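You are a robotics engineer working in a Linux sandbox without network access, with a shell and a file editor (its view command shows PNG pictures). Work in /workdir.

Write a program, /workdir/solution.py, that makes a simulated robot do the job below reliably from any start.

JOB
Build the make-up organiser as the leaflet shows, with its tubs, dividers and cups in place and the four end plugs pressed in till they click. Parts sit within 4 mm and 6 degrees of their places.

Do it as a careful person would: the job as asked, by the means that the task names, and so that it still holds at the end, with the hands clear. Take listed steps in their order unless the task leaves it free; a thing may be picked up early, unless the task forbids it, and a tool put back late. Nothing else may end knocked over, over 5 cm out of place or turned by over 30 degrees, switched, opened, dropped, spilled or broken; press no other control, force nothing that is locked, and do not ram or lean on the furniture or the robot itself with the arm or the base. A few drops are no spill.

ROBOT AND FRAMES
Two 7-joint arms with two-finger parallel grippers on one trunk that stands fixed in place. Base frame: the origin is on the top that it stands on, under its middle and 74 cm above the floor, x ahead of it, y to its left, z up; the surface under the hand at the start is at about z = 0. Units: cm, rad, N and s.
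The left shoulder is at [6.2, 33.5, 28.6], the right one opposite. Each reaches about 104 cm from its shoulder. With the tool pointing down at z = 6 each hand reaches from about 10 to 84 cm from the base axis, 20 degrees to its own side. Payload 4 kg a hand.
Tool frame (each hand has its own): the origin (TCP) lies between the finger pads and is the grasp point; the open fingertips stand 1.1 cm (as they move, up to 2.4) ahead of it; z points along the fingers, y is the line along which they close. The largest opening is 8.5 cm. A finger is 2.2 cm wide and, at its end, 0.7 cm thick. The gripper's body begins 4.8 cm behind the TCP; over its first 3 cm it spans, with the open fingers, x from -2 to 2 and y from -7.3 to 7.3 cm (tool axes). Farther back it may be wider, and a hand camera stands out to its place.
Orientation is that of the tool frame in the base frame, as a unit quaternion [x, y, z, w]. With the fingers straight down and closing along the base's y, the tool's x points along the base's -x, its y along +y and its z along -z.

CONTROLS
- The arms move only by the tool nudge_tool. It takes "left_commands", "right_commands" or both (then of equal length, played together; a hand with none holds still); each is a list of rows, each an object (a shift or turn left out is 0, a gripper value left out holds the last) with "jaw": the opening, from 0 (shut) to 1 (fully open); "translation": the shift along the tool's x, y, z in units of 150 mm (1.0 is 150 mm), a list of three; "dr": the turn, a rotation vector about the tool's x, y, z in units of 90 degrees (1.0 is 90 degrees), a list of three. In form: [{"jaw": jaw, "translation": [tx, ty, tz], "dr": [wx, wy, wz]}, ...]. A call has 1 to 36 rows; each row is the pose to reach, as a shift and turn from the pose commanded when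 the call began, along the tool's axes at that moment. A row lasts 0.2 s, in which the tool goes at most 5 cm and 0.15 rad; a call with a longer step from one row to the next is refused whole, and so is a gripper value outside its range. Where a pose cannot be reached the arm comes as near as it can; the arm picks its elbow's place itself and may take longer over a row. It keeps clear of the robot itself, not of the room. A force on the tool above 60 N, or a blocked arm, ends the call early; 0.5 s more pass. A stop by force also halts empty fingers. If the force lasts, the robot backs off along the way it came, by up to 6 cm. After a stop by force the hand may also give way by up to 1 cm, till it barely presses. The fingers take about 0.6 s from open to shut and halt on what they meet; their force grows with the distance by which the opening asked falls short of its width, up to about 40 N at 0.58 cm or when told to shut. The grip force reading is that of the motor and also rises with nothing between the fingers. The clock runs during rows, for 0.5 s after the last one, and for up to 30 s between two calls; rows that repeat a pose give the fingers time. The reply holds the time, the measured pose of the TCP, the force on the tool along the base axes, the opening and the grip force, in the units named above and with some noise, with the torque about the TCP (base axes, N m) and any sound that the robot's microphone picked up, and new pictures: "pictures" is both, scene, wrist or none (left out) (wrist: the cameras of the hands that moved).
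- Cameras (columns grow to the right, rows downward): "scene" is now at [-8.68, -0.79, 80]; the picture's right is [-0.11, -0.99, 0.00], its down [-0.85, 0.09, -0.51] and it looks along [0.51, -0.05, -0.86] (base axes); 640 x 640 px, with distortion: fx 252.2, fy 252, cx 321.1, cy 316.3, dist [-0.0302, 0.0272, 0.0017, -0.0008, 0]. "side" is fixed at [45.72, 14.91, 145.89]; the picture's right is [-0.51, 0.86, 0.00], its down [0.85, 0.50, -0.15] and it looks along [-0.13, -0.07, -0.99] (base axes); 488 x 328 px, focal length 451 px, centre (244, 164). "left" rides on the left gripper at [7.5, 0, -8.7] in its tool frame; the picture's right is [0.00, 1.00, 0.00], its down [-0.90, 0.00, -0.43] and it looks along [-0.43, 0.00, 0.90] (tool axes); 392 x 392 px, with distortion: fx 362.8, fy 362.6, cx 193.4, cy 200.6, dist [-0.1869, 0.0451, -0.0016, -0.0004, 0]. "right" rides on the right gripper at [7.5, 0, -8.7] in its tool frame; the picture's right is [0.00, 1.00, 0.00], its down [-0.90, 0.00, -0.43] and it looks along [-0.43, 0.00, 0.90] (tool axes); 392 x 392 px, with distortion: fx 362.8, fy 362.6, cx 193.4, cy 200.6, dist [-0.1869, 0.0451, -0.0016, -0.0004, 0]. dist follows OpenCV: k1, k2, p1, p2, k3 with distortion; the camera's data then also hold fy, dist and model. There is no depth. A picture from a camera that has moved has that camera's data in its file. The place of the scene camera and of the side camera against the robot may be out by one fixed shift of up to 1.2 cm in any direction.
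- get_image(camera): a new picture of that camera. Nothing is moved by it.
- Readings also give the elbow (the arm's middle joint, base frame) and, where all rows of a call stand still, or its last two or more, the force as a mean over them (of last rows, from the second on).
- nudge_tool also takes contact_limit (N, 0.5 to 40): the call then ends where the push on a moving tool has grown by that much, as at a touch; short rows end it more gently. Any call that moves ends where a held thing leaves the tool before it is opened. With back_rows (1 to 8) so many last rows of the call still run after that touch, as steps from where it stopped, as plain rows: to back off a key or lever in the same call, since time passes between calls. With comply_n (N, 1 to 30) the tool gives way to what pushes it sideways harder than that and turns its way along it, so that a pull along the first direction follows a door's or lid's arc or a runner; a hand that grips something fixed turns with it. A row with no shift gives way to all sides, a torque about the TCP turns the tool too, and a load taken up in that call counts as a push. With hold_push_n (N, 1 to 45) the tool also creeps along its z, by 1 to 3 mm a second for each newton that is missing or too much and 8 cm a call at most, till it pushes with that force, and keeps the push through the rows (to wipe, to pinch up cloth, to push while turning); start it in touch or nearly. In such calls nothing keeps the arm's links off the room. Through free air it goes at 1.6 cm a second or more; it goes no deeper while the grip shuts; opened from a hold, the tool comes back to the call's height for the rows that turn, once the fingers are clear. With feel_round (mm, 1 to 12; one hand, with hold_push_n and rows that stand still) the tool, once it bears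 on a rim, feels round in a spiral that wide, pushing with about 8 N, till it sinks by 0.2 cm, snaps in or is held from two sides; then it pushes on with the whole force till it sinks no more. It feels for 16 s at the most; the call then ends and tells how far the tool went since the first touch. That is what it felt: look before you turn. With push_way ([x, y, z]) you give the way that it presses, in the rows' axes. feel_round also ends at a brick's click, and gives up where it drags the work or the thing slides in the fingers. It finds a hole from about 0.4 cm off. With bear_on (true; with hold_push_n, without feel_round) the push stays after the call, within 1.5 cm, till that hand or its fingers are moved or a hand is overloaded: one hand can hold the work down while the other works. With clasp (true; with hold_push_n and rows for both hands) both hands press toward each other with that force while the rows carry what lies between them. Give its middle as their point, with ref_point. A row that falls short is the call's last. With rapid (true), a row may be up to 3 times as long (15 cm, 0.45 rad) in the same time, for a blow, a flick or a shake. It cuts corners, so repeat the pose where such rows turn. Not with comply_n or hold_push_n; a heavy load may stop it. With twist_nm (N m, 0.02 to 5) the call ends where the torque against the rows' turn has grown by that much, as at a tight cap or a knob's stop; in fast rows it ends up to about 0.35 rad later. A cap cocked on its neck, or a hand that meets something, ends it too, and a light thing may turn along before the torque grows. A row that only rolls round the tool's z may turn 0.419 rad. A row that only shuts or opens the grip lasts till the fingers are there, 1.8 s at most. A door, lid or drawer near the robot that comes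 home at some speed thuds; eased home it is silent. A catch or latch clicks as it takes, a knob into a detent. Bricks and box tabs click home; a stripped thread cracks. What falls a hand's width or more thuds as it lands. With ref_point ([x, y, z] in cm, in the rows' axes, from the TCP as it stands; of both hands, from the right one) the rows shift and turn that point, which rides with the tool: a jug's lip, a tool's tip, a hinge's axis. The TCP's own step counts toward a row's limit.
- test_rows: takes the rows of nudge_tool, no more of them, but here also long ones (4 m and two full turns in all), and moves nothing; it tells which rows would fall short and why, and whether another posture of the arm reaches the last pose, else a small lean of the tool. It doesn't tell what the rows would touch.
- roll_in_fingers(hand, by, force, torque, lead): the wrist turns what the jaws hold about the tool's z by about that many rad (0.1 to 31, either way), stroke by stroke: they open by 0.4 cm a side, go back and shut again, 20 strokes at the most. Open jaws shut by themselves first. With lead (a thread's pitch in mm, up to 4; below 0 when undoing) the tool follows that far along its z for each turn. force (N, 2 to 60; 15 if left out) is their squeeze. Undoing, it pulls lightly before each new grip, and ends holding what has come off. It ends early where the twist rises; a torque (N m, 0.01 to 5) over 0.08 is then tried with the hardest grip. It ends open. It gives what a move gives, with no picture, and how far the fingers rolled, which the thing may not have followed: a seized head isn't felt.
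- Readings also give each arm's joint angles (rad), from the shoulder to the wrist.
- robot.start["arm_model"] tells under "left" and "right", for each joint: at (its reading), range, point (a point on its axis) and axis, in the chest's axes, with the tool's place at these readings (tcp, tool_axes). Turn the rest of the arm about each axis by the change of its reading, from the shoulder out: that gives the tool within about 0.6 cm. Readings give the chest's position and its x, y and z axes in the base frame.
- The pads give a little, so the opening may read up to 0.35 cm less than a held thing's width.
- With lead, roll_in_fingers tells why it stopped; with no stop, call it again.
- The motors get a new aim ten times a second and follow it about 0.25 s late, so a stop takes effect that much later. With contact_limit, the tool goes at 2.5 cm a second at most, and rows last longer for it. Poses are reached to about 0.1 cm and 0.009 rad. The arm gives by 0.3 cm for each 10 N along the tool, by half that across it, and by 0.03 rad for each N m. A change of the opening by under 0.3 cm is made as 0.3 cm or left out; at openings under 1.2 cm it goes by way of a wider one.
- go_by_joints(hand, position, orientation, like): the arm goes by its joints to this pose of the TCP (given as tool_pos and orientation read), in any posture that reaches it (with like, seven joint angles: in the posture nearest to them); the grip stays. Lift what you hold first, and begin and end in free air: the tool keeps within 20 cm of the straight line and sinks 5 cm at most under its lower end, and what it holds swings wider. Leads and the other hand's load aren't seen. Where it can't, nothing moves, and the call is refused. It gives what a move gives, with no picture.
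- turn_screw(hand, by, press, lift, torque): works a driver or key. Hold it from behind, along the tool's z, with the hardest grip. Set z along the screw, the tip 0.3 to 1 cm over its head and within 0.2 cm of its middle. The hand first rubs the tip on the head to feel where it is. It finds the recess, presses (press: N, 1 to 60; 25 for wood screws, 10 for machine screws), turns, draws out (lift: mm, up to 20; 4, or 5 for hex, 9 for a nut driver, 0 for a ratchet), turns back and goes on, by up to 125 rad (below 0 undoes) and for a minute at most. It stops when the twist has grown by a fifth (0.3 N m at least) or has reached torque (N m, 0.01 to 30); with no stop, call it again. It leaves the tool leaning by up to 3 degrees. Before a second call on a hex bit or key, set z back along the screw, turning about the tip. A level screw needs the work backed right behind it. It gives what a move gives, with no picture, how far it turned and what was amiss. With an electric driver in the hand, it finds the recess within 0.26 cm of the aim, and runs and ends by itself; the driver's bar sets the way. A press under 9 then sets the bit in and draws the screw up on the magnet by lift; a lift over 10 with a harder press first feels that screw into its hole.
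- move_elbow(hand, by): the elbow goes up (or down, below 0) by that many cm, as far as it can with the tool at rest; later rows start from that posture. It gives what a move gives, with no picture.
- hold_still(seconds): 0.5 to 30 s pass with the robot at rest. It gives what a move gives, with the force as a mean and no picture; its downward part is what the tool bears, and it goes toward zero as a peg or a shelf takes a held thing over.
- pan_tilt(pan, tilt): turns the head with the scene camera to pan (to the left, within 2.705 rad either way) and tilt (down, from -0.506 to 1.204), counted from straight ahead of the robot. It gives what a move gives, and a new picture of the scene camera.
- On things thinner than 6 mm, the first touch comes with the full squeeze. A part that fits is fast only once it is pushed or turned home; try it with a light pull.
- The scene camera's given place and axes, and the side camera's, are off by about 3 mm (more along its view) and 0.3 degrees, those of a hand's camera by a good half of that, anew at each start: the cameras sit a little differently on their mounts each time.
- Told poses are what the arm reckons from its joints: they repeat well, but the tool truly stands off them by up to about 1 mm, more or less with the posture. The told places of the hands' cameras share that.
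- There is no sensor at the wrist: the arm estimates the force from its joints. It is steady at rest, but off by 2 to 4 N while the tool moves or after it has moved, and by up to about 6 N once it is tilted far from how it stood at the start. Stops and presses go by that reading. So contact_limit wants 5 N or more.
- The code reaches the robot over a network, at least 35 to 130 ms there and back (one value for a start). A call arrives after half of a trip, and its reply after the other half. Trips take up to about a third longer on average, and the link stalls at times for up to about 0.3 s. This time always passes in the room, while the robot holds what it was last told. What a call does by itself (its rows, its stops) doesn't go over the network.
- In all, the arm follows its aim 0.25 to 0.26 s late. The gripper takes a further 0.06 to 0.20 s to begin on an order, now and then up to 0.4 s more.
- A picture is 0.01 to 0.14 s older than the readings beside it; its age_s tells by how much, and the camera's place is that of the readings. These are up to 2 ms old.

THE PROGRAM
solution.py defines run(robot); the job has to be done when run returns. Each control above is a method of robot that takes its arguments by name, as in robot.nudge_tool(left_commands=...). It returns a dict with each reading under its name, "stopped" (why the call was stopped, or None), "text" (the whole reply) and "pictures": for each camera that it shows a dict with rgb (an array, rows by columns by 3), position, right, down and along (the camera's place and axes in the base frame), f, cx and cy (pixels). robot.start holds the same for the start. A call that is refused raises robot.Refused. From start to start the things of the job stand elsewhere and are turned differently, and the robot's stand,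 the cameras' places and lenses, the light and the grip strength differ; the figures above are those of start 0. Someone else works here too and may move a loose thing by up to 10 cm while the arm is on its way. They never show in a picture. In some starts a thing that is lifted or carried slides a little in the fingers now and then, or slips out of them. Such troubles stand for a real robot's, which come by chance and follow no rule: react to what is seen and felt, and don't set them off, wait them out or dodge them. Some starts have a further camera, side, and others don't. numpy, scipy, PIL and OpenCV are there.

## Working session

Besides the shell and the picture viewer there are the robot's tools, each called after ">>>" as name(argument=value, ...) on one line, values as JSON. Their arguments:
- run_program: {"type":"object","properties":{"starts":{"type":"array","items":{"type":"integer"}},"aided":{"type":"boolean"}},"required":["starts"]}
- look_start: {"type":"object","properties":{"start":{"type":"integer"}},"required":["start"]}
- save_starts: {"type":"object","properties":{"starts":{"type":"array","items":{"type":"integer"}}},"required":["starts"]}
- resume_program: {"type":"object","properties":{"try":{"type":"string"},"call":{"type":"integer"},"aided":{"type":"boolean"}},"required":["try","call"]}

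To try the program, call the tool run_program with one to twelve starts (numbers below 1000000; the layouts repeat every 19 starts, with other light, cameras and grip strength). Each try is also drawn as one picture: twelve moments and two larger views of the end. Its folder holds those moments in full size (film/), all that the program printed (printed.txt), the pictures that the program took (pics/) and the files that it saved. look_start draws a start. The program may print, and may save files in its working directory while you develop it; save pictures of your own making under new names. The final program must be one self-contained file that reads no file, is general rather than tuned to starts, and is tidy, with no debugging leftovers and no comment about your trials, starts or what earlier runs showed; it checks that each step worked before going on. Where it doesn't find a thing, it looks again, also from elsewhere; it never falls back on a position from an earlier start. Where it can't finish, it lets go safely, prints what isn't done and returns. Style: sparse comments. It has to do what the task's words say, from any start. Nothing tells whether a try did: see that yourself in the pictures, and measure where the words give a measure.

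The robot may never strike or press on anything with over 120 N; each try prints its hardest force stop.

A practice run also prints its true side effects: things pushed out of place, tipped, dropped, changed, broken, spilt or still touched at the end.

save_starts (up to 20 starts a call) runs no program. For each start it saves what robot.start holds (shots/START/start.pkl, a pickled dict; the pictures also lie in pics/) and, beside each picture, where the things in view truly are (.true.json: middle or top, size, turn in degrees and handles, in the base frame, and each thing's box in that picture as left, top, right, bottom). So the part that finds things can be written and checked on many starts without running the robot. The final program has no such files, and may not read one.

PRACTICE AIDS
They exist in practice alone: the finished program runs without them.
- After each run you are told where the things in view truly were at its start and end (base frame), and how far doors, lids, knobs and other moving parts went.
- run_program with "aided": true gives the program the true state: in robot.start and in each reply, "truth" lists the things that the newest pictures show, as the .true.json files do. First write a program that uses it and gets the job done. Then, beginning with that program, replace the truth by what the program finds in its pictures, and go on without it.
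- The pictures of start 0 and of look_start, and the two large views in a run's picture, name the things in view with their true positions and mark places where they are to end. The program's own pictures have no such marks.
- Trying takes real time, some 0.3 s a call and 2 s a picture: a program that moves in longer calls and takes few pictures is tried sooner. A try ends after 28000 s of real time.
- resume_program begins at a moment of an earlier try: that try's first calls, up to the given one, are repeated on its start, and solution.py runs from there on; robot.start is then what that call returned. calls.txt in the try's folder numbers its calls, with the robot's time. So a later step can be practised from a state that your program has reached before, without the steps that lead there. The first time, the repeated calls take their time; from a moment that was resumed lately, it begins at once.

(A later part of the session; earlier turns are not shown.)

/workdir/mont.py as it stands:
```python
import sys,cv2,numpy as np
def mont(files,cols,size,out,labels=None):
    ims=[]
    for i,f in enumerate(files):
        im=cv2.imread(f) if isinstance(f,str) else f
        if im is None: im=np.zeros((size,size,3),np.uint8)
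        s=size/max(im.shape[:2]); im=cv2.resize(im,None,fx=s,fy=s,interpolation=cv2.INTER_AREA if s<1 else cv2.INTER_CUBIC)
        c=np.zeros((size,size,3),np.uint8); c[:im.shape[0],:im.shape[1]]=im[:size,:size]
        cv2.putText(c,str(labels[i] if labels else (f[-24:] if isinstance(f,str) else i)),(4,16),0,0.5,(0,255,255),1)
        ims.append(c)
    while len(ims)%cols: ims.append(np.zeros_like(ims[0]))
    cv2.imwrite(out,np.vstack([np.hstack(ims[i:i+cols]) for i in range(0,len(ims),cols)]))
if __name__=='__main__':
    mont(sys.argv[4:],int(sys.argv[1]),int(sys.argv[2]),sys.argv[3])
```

```bash
cd /workdir; ls runs/003_start0 runs/003_start0/*/ | head -120; head -c 7000 runs/003_start0/printed.txt; cat runs/003_start0/calls.txt | head -12; python3 mont.py 3 640 v/a.png $(ls runs/003_start0/pics/*left.png | sed -n 3,8p)
```

```text
runs/003_start0:
calls.txt
film
film.png
pics
printed.txt
solution.py
x01_left.pkl
x02_left.pkl
x03_left.pkl
x04_left.pkl
x05_left.pkl
x06_left.pkl
x07_left.pkl
x08_left.pkl
x09_left.pkl
x10_left.pkl
x11_left.pkl
x12_left.pkl
x13_left.pkl
x14_left.pkl
x15_left.pkl
x16_left.pkl
x17_right.pkl
x18_right.pkl
x19_right.pkl

runs/003_start0/film/:
00_0s.png
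01_7s.png
02_7s.png
03_12s.png
04_18s.png
05_18s.png
06_24s.png
07_24s.png
08_29s.png
09_35s.png
10_35s.png
11_39s.png

runs/003_start0/pics/:
000_left.json
000_left.png
000_right.json
000_right.png
000_scene.json
000_scene.png
000_side.json
000_side.png
003_left.json
003_left.png
006_left.json
006_left.png
008_left.json
008_left.png
010_left.json
010_left.png
012_left.json
012_left.png
015_left.json
015_left.png
017_left.json
017_left.png
020_left.json
020_left.png
023_left.json
023_left.png
025_left.json
025_left.png
028_left.json
028_left.png
031_left.json
031_left.png
033_left.json
033_left.png
036_left.json
036_left.png
038_left.json
038_left.png
040_left.json
040_left.png
043_right.json
043_right.png
045_right.json
045_right.png
047_right.json
047_right.png
dict_keys(['stopped', 'text', 't', 'left_tool_pos', 'left_orientation', 'left_ft_force', 'left_ft_torque', 'left_finger_gap', 'left_finger_force', 'left_joint angles', 'left_elbow', 'right_tool_pos', 'right_orientation', 'right_ft_force', 'right_ft_torque', 'right_finger_gap', 'right_finger_force', 'right_joint angles', 'right_elbow', 'chest position', 'chest axes', 'head pan, tilt', 'truth', 'pictures', 'arm_model'])
[{'name': 'rack base', 'centre': [31.6, -8.3, 1.3], 'size': [22.0, 13.1, 2.6], 'yaw': 10.0, 'tilt': 0, 'foot_top_z': [0.0, 2.6]}, {'name': 'grooved shelf', 'centre': [51.6, 29.5, 2.0], 'size': [22.0, 13.1, 3.4], 'yaw': -8.0, 'tilt': 1, 'foot_top_z': [0.0, 4.0]}, {'name': 'ringed shelf', 'centre': [45.4, -40.7, 2.2], 'size': [22.0, 13.1, 3.4], 'yaw': -94.0, 'tilt': 0, 'foot_top_z': [0.5, 3.9]}, {'name': 'rack post', 'centre': [27.5, 22.1, 4.8], 'size': [1.6, 1.6, 8.5], 'yaw': -90.0, 'tilt': 0, 'foot_top_z': [0.5, 9.0]}, {'name': 'rack post', 'centre': [27.5, 26.9, 4.8], 'size': [1.6, 1.6, 8.5], 'yaw':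 -90.0, 'tilt': 0, 'foot_top_z': [0.5, 9.0]}, {'name': 'rack post', 'centre': [33.1, 22.2, 4.8], 'size': [1.6, 1.6, 8.5], 'yaw': -90.0, 'tilt': 0, 'foot_top_z': [0.5, 9.0]}, {'name': 'rack post', 'centre': [33.1, 27.0, 4.8], 'size': [1.6, 1.6, 8.5], 'yaw': -90.0, 'tilt': 0, 'foot_top_z': [0.5, 9.0]}, {'name': 'little tub', 'centre': [30.2, 33.6, 2.5], 'size': [7.2, 9.0, 4.0], 'yaw': -90.0, 'tilt': 0, 'foot_top_z': [0.5, 4.5]}, {'name': 'brush cup', 'centre': [47.9, 10.3, 3.5], 'size': [5.0, 5.0, 6.0], 'yaw': -90.0, 'tilt': 0, 'foot_top_z': [0.5, 6.5]}, {'name': 'shelf divider', 'centre': [30.3, 16.4, 2.6], 'size': [0.4, 12.1, 4.2], 'yaw': -90.0, 'tilt': 0, 'foot_top_z': [0.5, 4.7]}, {'name': 'rack post', 'centre': [27.3, -35.2, 4.8], 'size': [1.6, 1.6, 8.5], 'yaw': -93.0, 'tilt': 0, 'foot_top_z': [0.5, 9.0]}, {'name': 'rack post', 'centre': [27.0, -40.0, 4.8], 'size': [1.6, 1.6, 8.5], 'yaw': -93.0, 'tilt': 0, 'foot_top_z': [0.5, 9.0]}, {'name': 'rack post', 'centre': [32.9, -35.5, 4.8], 'size': [1.6, 1.6, 8.5], 'yaw': -93.0, 'tilt': 0, 'foot_top_z': [0.5, 9.0]}, {'name': 'rack post', 'centre': [32.6, -40.3, 4.8], 'size': [1.6, 1.6, 8.5], 'yaw': -93.0, 'tilt': 0, 'foot_top_z': [0.5, 9.0]}, {'name': 'little tub', 'centre': [29.4, -46.8, 2.5], 'size': [7.2, 9.0, 4.0], 'yaw': -94.0, 'tilt': 0, 'foot_top_z': [0.5, 4.5]}, {'name': 'brush cup', 'centre': [48.3, -24.5, 3.5], 'size': [5.0, 5.0, 6.0], 'yaw': -94.0, 'tilt': 0, 'foot_top_z': [0.5, 6.5]}]
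['Refused', 'start']
left go [35. -6. 28.] got [35.11 -5.95 27.91] ang 0.11 F [0.7, -0.1, -1.4] gap 8.51 0.0 stop None t 2.1
t: 2.1
left_tool_pos: [35.11, -5.95, 27.91]
left_orientation: [0.0, 1.0, 0.001, 0.0]
left_ft_force: [0.7, -0.1, -1.4]
left_ft_torque: [0.0, 0.18, -0.11]
left_finger_gap: 8.51
left_finger_force: 0.0
left_joint angles: [0.721, 0.473, -0.333, 1.36, 0.155, 1.335, 2.086]
left_elbow: [20.58, 20.92, 66.2]
right_tool_pos: [49.63, -38.31, 32.17]
right_orientation: [0.0, 1.0, 0.0, 0.001]
right_ft_force: [0.0, 0.0, 0.0]
right_ft_torque: [0.0, 0.0, 0.0]
right_finger_gap: 8.51
right_finger_force: 0.1
right_joint angles: [0.642, 0.499, 1.241, 1.461, -0.471, 1.511, -2.553]
right_elbow: [23.08, -21.4, 65.2]
left joints allow a turn about the tool's z of: [1.745, -6.109]
chest position: [0.0, 0.01, 28.58]
chest axes: [[1.0, 0.0, 0.0], [0.0, 1.0, 0.0], [0.0, 0.0, 1.0]]
head pan, tilt: [-0.108, 1.035]
left go [38.06 -6.   31.97] got [37.9  -6.05 32.06] ang 0.17 F [1.9, -0.5, 0.1] gap 8.51 0.1 stop None t 4.2
taken dict_keys(['stopped', 'text', 'taken', 'truth', 'pictures'])
left go [53.95  4.   26.53] got [53.99  3.95 26.53] ang 0.17 F [1.2, -0.3, -1.2] gap 8.51 0.1 stop None t 6.6
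left go [50.9   4.   18.19] got [50.97  4.07 18.22] ang 0.27 F [0.7, 0.5, -1.5] gap 8.51 0.0 stop None t 8.5
left go [53.95 -6.   26.53] got [53.95 -6.05 26.55] ang 0.42 F [1.4, 0.2, -1.2] gap 8.51 0.1 stop None t 9.9
left go [50.9  -6.   18.19] got [50.84 -6.1  18.09] ang 0.35 F [0.2, 0.9, -1.0] gap 8.51 0.0 stop None t 11.1
left go [ 53.95 -16.    26.53] got [ 53.96 -15.87  26.64] ang 0.33 F [1.4, 0.0, -0.3] gap 8.51 0.0 stop None t 12.5
left go [ 50.9  -16.    18.19] got [ 50.94 -16.07  18.24] ang 0.28 F [2.0, -0.6, -1.5] gap 8.51 0.1 stop None t 13.7
left go [35. -6. 28.] got [34.97 -5.88 27.95] ang 0.47 F [0.0, 0.7, -1.6] gap 8.51 0.1 stop None t 15.5
left go [26.17 -8.3  19.36] got [26.19 -8.22 19.31] ang 0.58 F [-0.2, 1.0, -2.4] gap 8.51 0.0 stop None t 16.9
left go [34.44 -8.3  19.93] got [34.45 -8.38 20.12] ang 0.45 F [2.5, 0.7, -1.8] gap 8.51 0.2 stop None t 18.3
left go [38.17 -3.    7.63] got [38.25 -2.86  7.55] ang 0.38 F [1.9, 2.2, 0.6] gap 8.51 0.0 stop None t 19.7
left go [35. 10. 22.] got [34.96  9.96 22.04] ang 0.11 F [1.1, 0.2, -0.1] gap 8.51 0.2 stop None t 21.4
left go [34.88 10.   10.34] got [34.87 10.04 10.34] ang 0.34 F [1.2, 1.0, -0.7] gap 8.51 0.0 stop None t 22.6
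left go [25.16 16.   13.95] got [25.14 15.92 13.85] ang 0.77 F [2.2, 1.9, -2.7] gap 8.51 0.1 stop None t 23.8
left go [27.16 25.   16.95] got [27.16 24.98 16.97] ang 0.28 F [0.3, 1.4, -1.8] gap 8.51 0.1 stop None t 25.0
left go [27.16 33.   15.95] got [27.2  33.08 15.94] ang 0.43 F [0.8, -0.1, -0.8] gap 8.51 0.1 stop None t 29.0
left go [45.57 29.5  21.36] got [45.57 29.39 21.36] ang 0.38 F [0.3, -0.1, -0.6] gap 8.51 0.0 stop None t 30.8
left go [51.   35.6  14.77] got [49.24 33.62 16.93] ang 29.17 F [2.2, 0.9, -1.8] gap 8.51 0.1 stop None t 33.7
right go [ 40.43 -40.    19.56] got [ 40.35 -40.05  19.6 ] ang 0.28 F [1.4, 2.7, 3.0] gap 8.51 0.2 stop None t 35.1
right go [ 41.5  -36.    11.73] got [ 41.54 -36.06  11.7 ] ang 0.29 F [1.1, 0.5, 1.8] gap 8.51 0.1 stop None t 36.4
right go [ 25.43 -26.    19.56] got [ 25.42 -25.94  19.55] ang 0.34 F [1.0, -0.3, 1.9] gap 8.51 0.0 stop None t 38.5
1 2.1 s nudge_tool
2 4.2 s nudge_tool
3 4.3 s get_image
4 6.6 s nudge_tool
5 6.6 s get_image
6 8.5 s nudge_tool
7 8.6 s get_image
8 9.9 s nudge_tool
9 10.0 s get_image
10 11.1 s nudge_tool
11 11.2 s get_image
12 12.5 s nudge_tool
```

View /workdir/v/a.png

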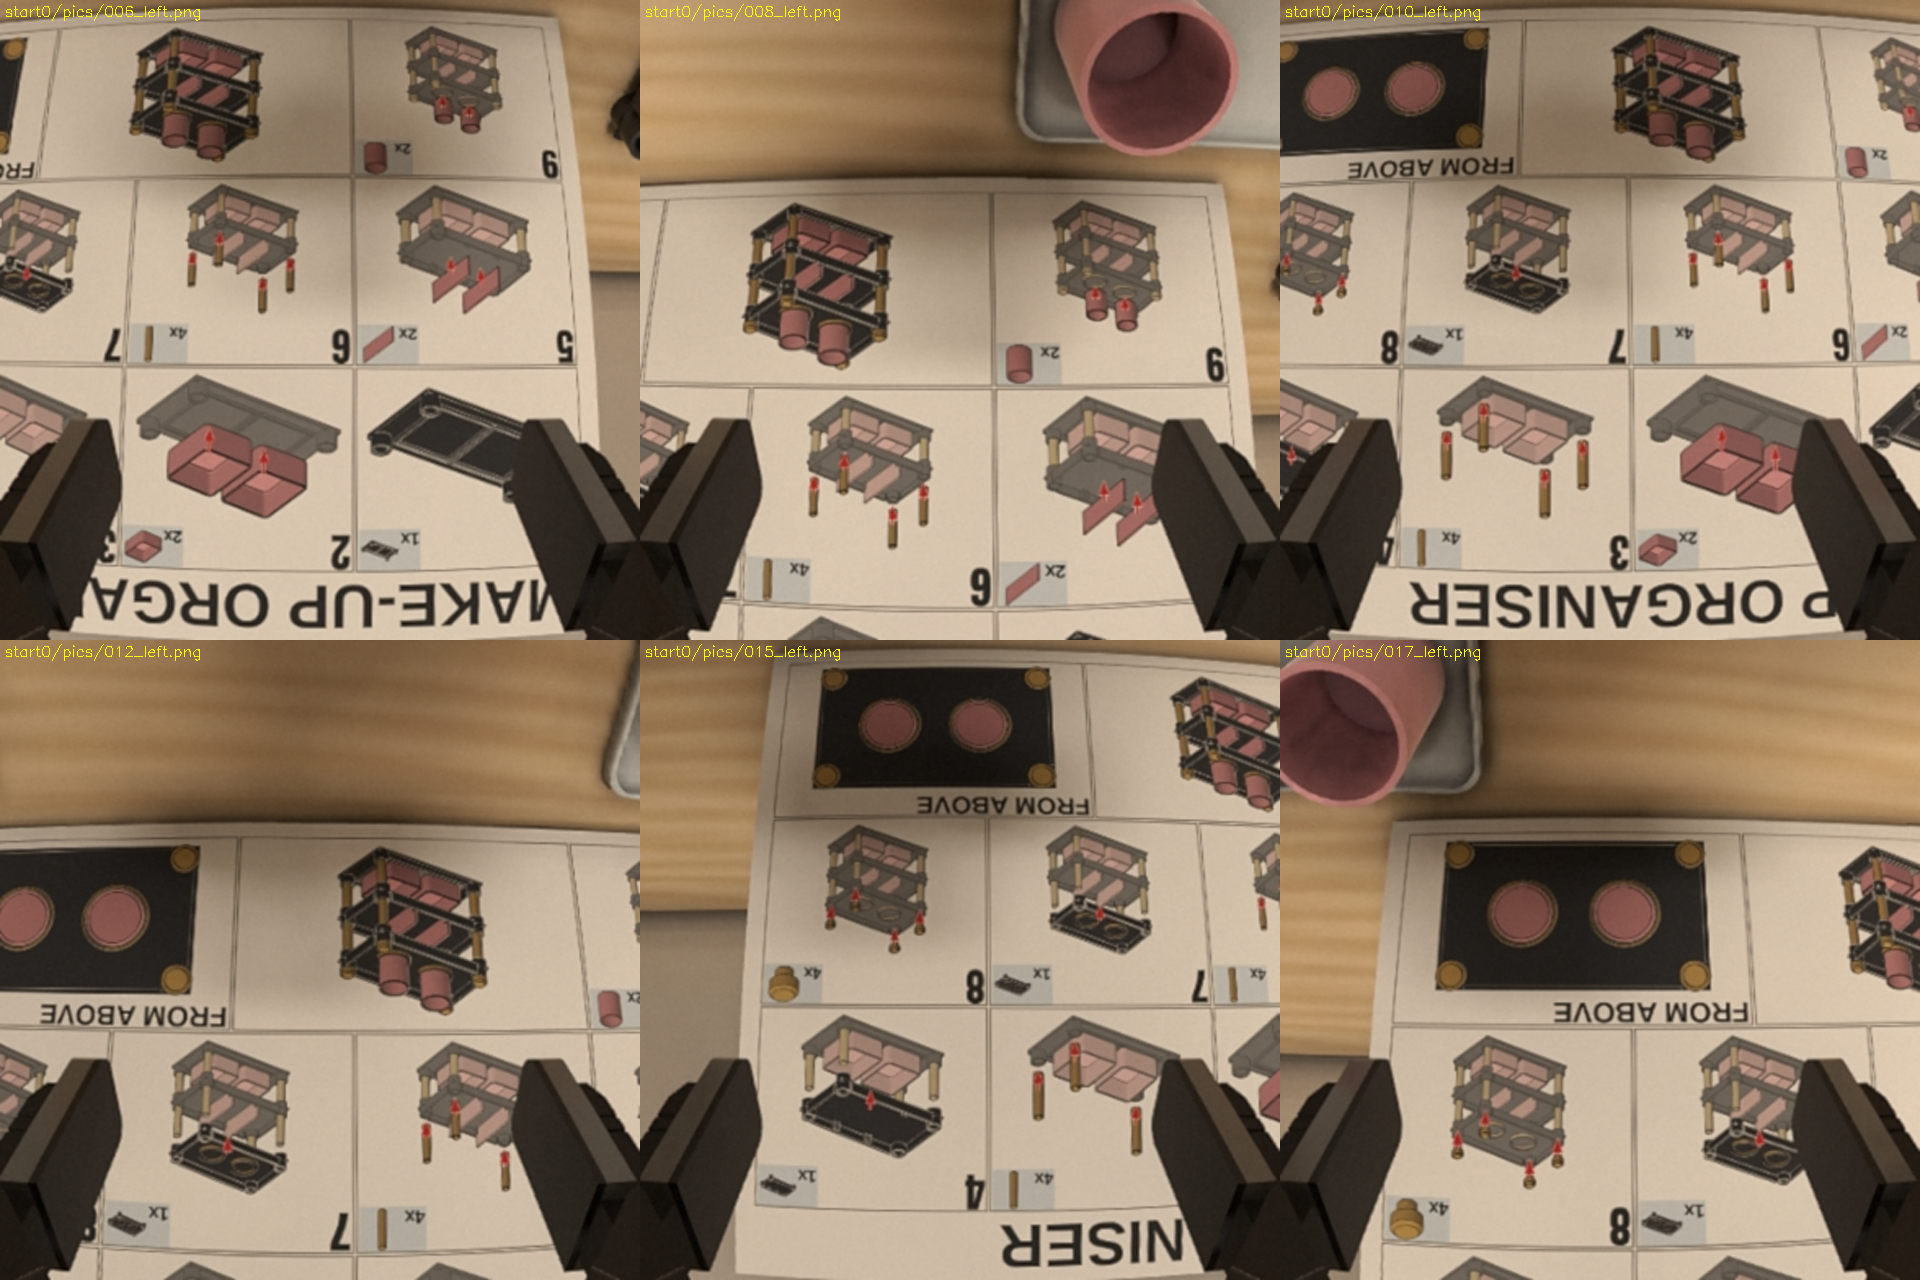

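```bash
cd /workdir; python3 mont.py 3 640 v/a.png runs/003_start0/pics/0{20,23,25,28,31,33}_left.png;  python3 mont.py 3 640 v/b.png runs/003_start0/pics/0{36,38,40}_left.png runs/003_start0/pics/04{3,5,7}_right.png; python3 - <<'E'
import pickle,glob
for f in sorted(glob.glob('runs/003_start0/x*.pkl'))[-10:]:
    p,l,t=pickle.load(open(f,'rb')); print(f,[(x['name'],x['centre'],x['size']) for x in t if x['name'] not in('rack post','little tub','brush cup','rack base')])
E
```

```text
runs/003_start0/x10_left.pkl [('grooved shelf', [51.6, 29.5, 2.0], [22.0, 13.1, 3.4]), ('ringed shelf', [45.4, -40.7, 2.2], [22.0, 13.1, 3.4]), ('shelf divider', [30.3, 16.4, 2.6], [0.4, 12.1, 4.2])]
runs/003_start0/x11_left.pkl [('grooved shelf', [51.6, 29.5, 2.0], [22.0, 13.1, 3.4]), ('ringed shelf', [45.4, -40.7, 2.2], [22.0, 13.1, 3.4]), ('shelf divider', [30.3, 16.4, 2.6], [0.4, 12.1, 4.2])]
runs/003_start0/x12_left.pkl [('grooved shelf', [51.6, 29.5, 2.0], [22.0, 13.1, 3.4]), ('ringed shelf', [45.4, -40.7, 2.2], [22.0, 13.1, 3.4]), ('shelf divider', [30.3, 16.4, 2.6], [0.4, 12.1, 4.2])]
runs/003_start0/x13_left.pkl [('grooved shelf', [51.6, 29.5, 2.0], [22.0, 13.1, 3.4]), ('ringed shelf', [45.4, -40.7, 2.2], [22.0, 13.1, 3.4]), ('shelf divider', [30.3, 16.4, 2.6], [0.4, 12.1, 4.2])]
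runs/003_start0/x14_left.pkl [('grooved shelf', [51.6, 29.5, 2.0], [22.0, 13.1, 3.4]), ('ringed shelf', [45.4, -40.7, 2.2], [22.0, 13.1, 3.4]), ('shelf divider', [30.3, 16.4, 2.6], [0.4, 12.1, 4.2])]
runs/003_start0/x15_left.pkl [('grooved shelf', [51.6, 29.5, 2.0], [22.0, 13.1, 3.4]), ('ringed shelf', [45.4, -40.7, 2.2], [22.0, 13.1, 3.4]), ('shelf divider', [30.3, 16.4, 2.6], [0.4, 12.1, 4.2])]
runs/003_start0/x16_left.pkl [('grooved shelf', [51.6, 29.5, 2.0], [22.0, 13.1, 3.4]), ('ringed shelf', [45.4, -40.7, 2.2], [22.0, 13.1, 3.4]), ('shelf divider', [30.3, 16.4, 2.6], [0.4, 12.1, 4.2])]
runs/003_start0/x17_right.pkl [('grooved shelf', [51.6, 29.5, 2.0], [22.0, 13.1, 3.4]), ('ringed shelf', [45.4, -40.7, 2.2], [22.0, 13.1, 3.4]), ('shelf divider', [30.3, 16.4, 2.6], [0.4, 12.1, 4.2])]
runs/003_start0/x18_right.pkl [('grooved shelf', [51.6, 29.5, 2.0], [22.0, 13.1, 3.4]), ('ringed shelf', [45.4, -40.7, 2.2], [22.0, 13.1, 3.4]), ('shelf divider', [30.3, 16.4, 2.6], [0.4, 12.1, 4.2])]
runs/003_start0/x19_right.pkl [('grooved shelf', [51.6, 29.5, 2.0], [22.0, 13.1, 3.4]), ('ringed shelf', [45.4, -40.7, 2.2], [22.0, 13.1, 3.4]), ('shelf divider', [30.3, 16.4, 2.6], [0.4, 12.1, 4.2])]
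```

View /workdir/v/a.png

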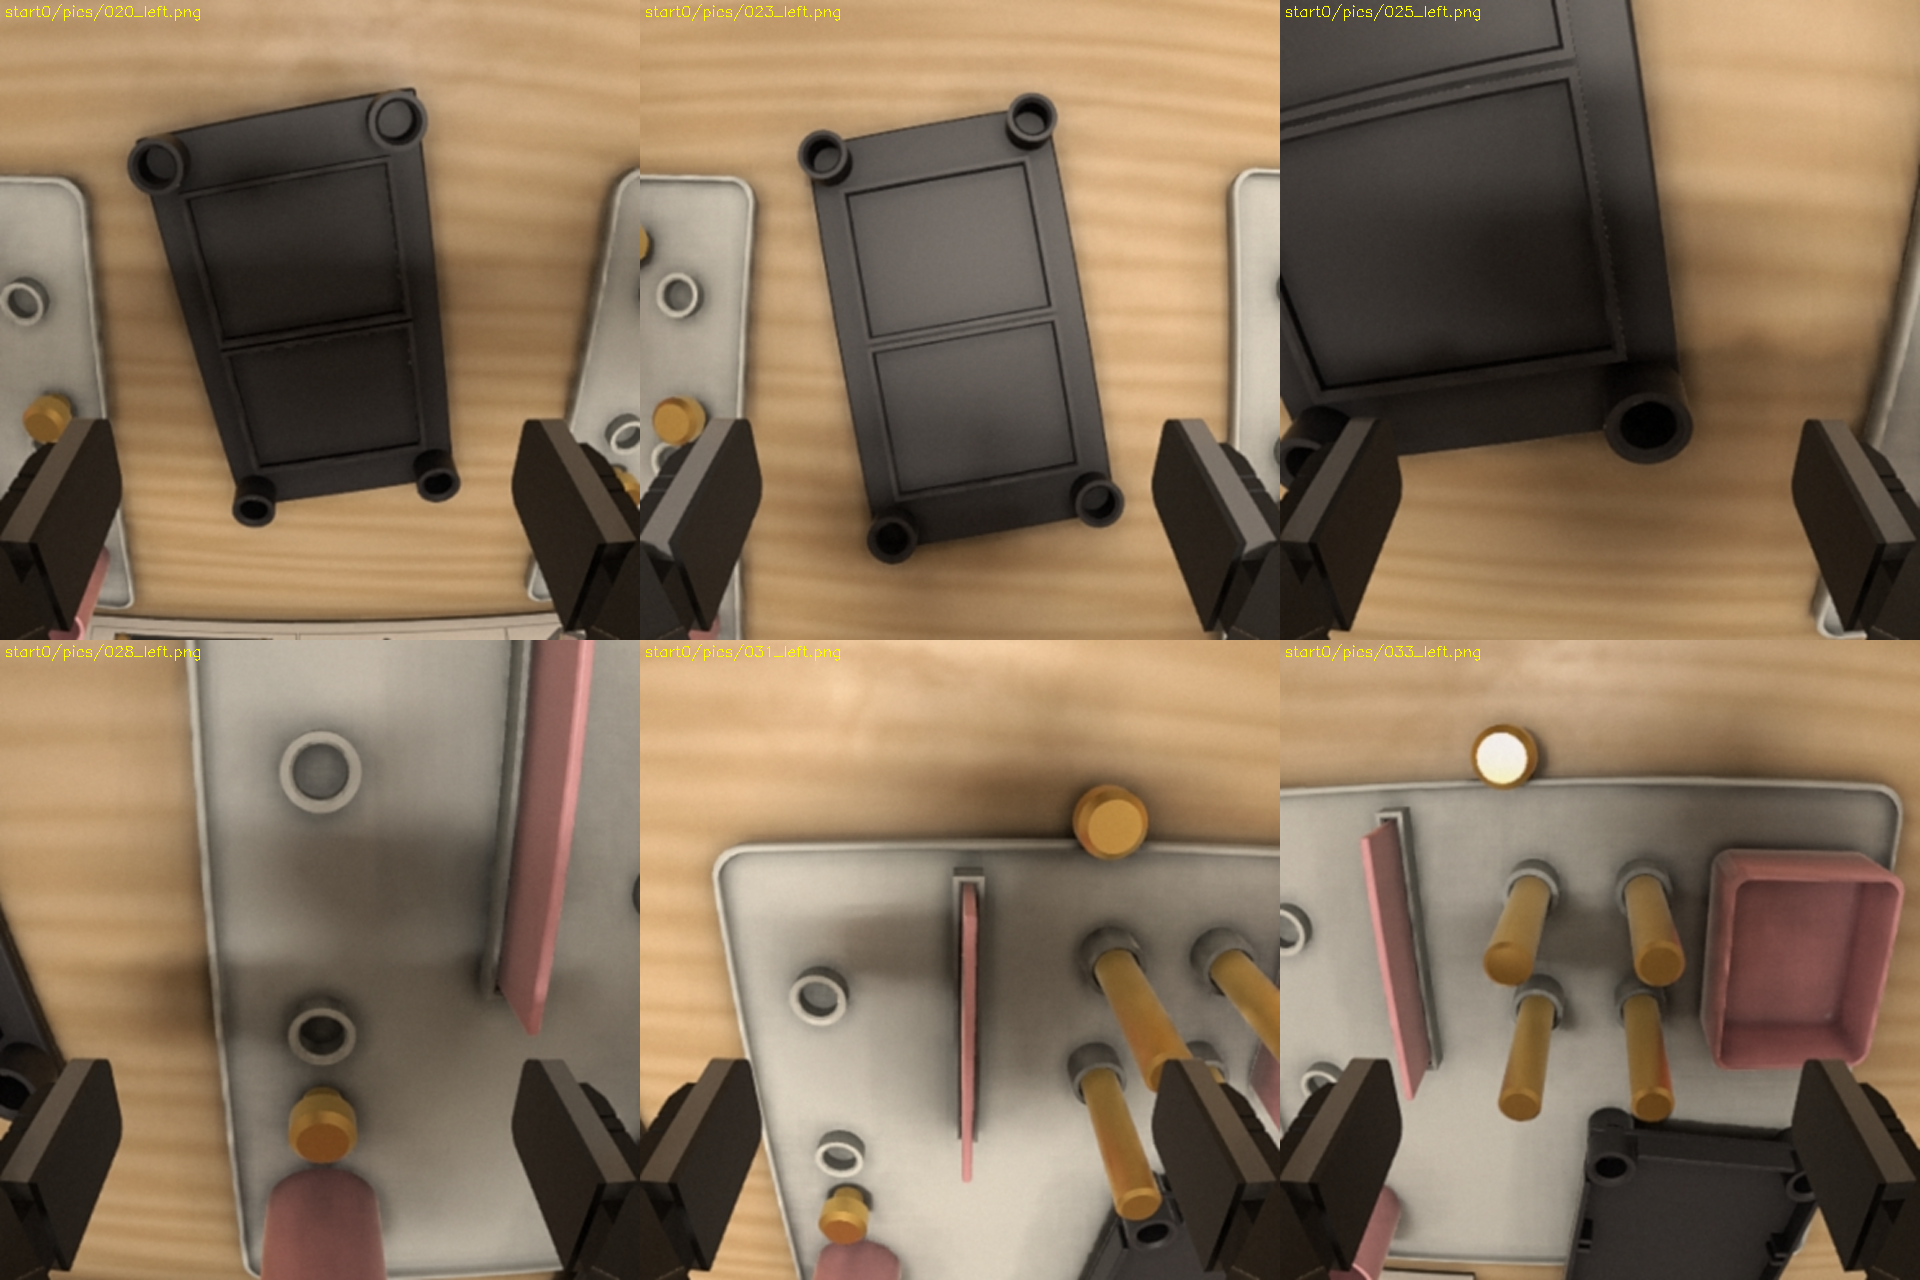

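View /workdir/v/b.png

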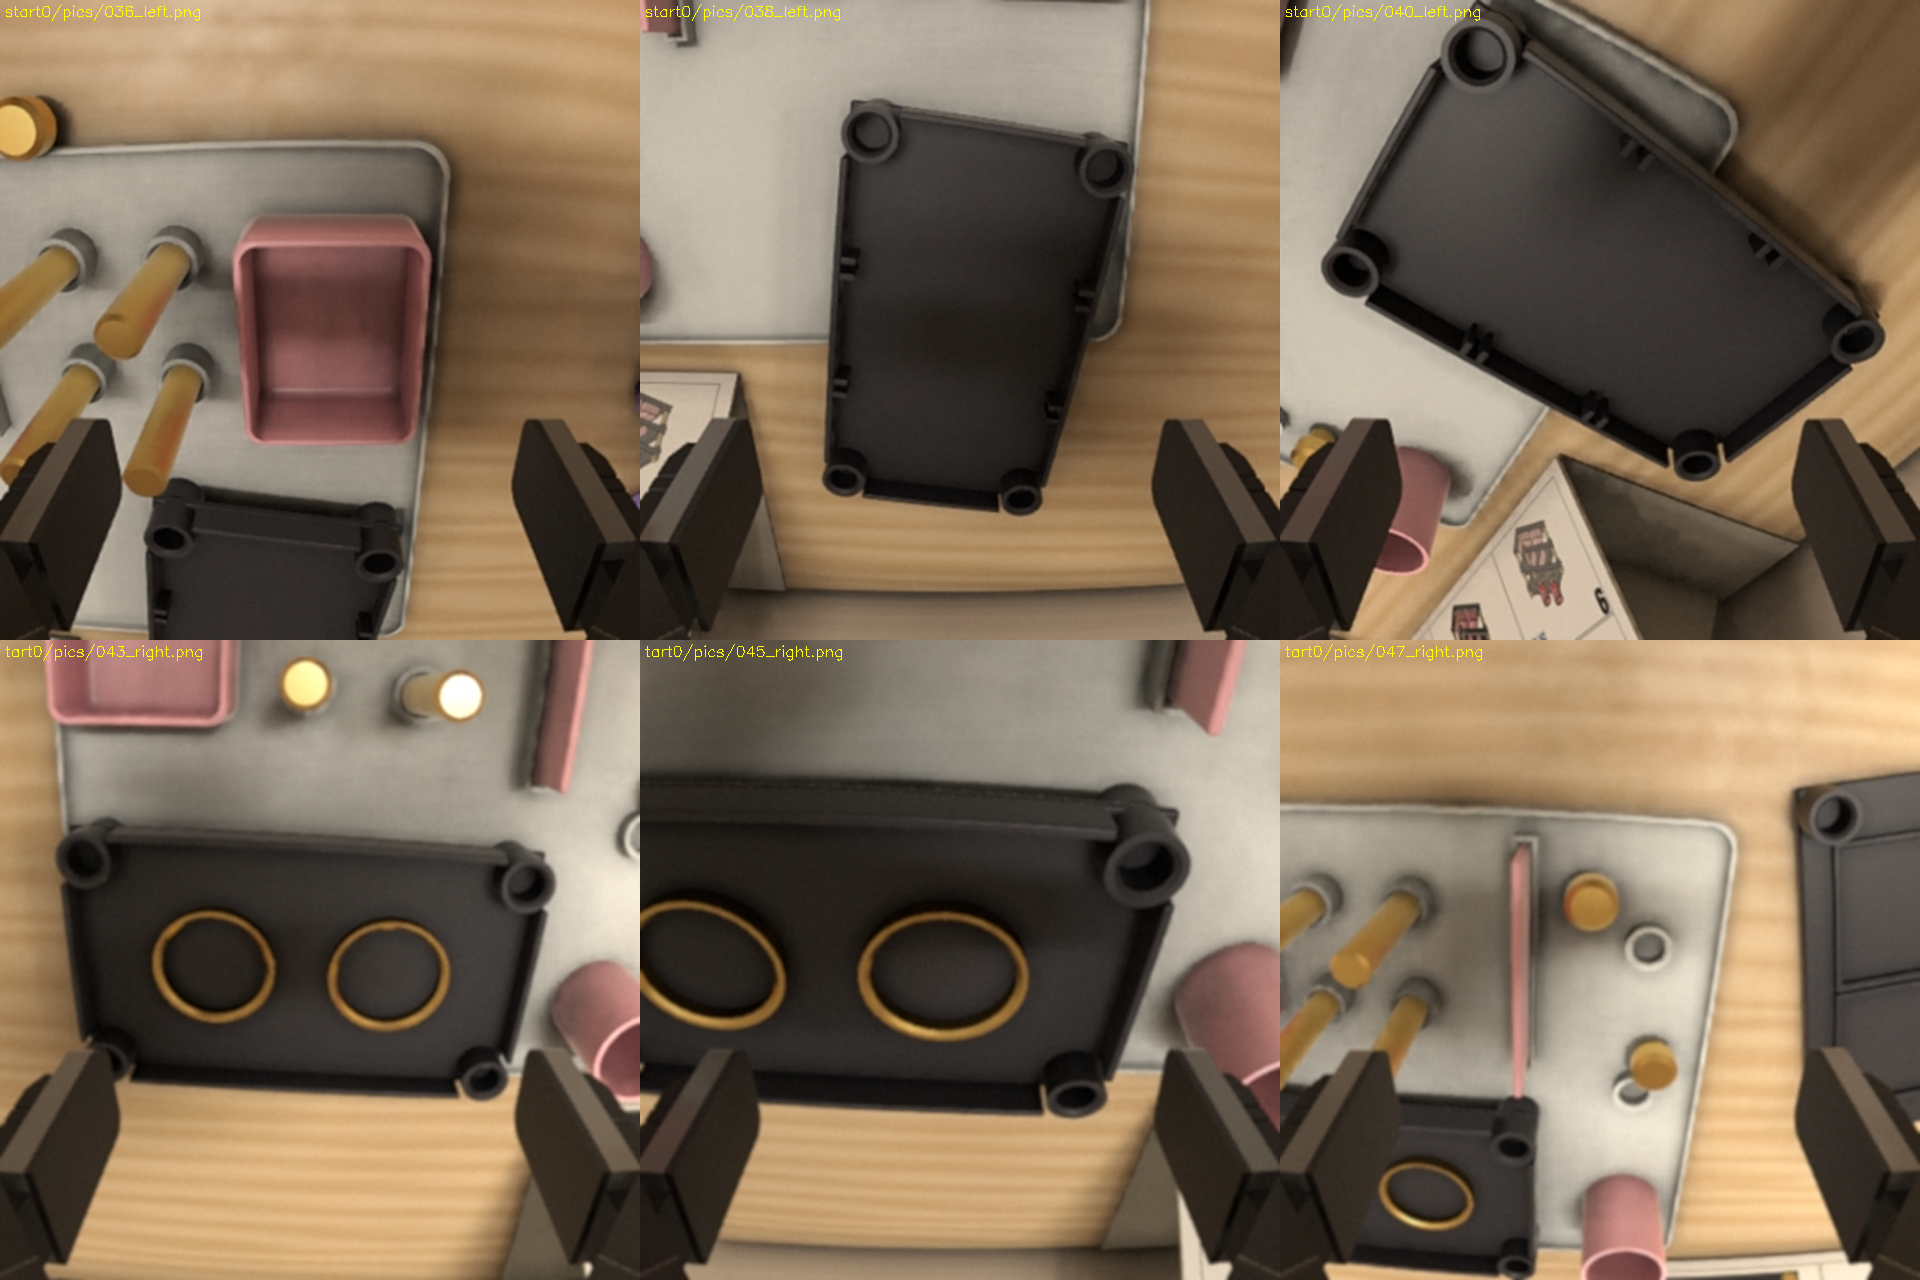

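```bash
cd /workdir; python3 mont.py 5 392 v/a.png shots/{0..18}/pics/000_left.png shots/1/pics/000_right.png; python3 - <<'E'
import pickle,numpy as np
from scipy.spatial.transform import Rotation as Rot
np.set_printoptions(precision=3,suppress=True,linewidth=200)
for s in range(19):
    d=pickle.load(open(f'shots/{s}/start.pkl','rb'))
    o=[]
    for h in('left','right'):
        p=d['pictures'][h]; R=Rot.from_quat(d[h+'_orientation']).as_matrix()
        g=p['rgb'].astype(float).mean(2)
        col=g[230:290,48:56].mean(1); k=np.argmin(np.diff(col))
        row=g[292:300,60:90].mean(0); j=np.argmax(np.diff(row))
        row=g[292:300,300:330].mean(0); j2=np.argmin(np.diff(row))
        o+=[R.T@(p['position']-d[h+'_tool_pos']),R.T@p['along'],230+k,60+j,300+j2]
    print(s,*o)
E
```

```text
0 [ 7.63  -0.033 -8.73 ] [-0.431  0.     0.902] 255 74 312 [ 7.533  0.07  -8.755] [-0.43   0.     0.903] 251 73 314
1 [ 7.468  0.105 -8.745] [-0.43   0.     0.903] 245 75 320 [ 7.47 -0.04 -8.73] [-0.43  -0.001  0.903] 254 69 315
2 [ 7.55  0.1  -8.7 ] [-0.431  0.     0.902] 247 73 318 [ 7.45 -0.05 -8.73] [-0.43   0.     0.903] 249 77 312
3 [ 7.51 -0.1  -8.74] [-0.43   0.001  0.903] 249 87 311 [ 7.56   0.005 -8.73 ] [-0.431  0.     0.902] 263 74 316
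4 [ 7.59 -0.01 -8.76] [-0.43  -0.     0.903] 255 67 311 [ 7.463  0.057 -8.725] [-0.43  -0.001  0.903] 253 75 317
5 [ 7.42   0.065 -8.74 ] [-0.431  0.001  0.902] 252 67 307 [ 7.483 -0.062 -8.735] [-0.431 -0.     0.902] 258 72 313
6 [ 7.43   0.005 -8.73 ] [-0.431 -0.001  0.902] 250 67 312 [ 7.49  -0.065 -8.73 ] [-0.431 -0.001  0.902] 253 72 309
7 [ 7.5   -0.145 -8.72 ] [-0.431 -0.002  0.903] 241 71 316 [ 7.55  -0.005 -8.72 ] [-0.43  -0.001  0.903] 252 73 317
8 [ 7.533 -0.065 -8.745] [-0.43  -0.001  0.903] 250 82 315 [ 7.533 -0.003 -8.745] [-0.431  0.001  0.903] 250 74 315
9 [ 7.573 -0.072 -8.745] [-0.429  0.     0.903] 252 70 313 [ 7.557  0.025 -8.735] [-0.429  0.002  0.903] 254 70 311
10 [ 7.59  -0.082 -8.75 ] [-0.431  0.     0.903] 253 67 310 [ 7.55   0.065 -8.72 ] [-0.43  -0.     0.903] 247 75 319
11 [ 7.42   0.085 -8.71 ] [-0.43   0.     0.903] 252 82 320 [ 7.46 -0.02 -8.75] [-0.429  0.001  0.903] 248 74 312
12 [ 7.62  0.05 -8.74] [-0.432  0.002  0.902] 250 75 317 [ 7.47  0.07 -8.72] [-0.432  0.002  0.902] 249 73 316
13 [ 7.57  -0.065 -8.72 ] [-0.432 -0.     0.902] 249 69 306 [ 7.55   0.025 -8.75 ] [-0.432  0.     0.902] 249 71 315
14 [ 7.58 -0.13 -8.72] [-0.431  0.001  0.902] 252 71 316 [ 7.54   0.055 -8.75 ] [-0.43  -0.     0.903] 233 84 310
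15 [ 7.53   0.105 -8.75 ] [-0.43   0.001  0.903] 251 72 313 [ 7.463  0.003 -8.745] [-0.429  0.001  0.903] 249 70 316
16 [ 7.58  -0.015 -8.74 ] [-0.429 -0.001  0.903] 232 72 308 [ 7.52   0.045 -8.73 ] [-0.43  -0.001  0.903] 249 78 318
17 [ 7.4   -0.035 -8.74 ] [-0.43   0.001  0.903] 230 77 309 [ 7.54 -0.05 -8.71] [-0.43   0.002  0.903] 259 72 311
18 [ 7.42  0.04 -8.72] [-0.431 -0.     0.902] 258 71 312 [ 7.475 -0.06  -8.74 ] [-0.429 -0.     0.903] 254 73 308
```

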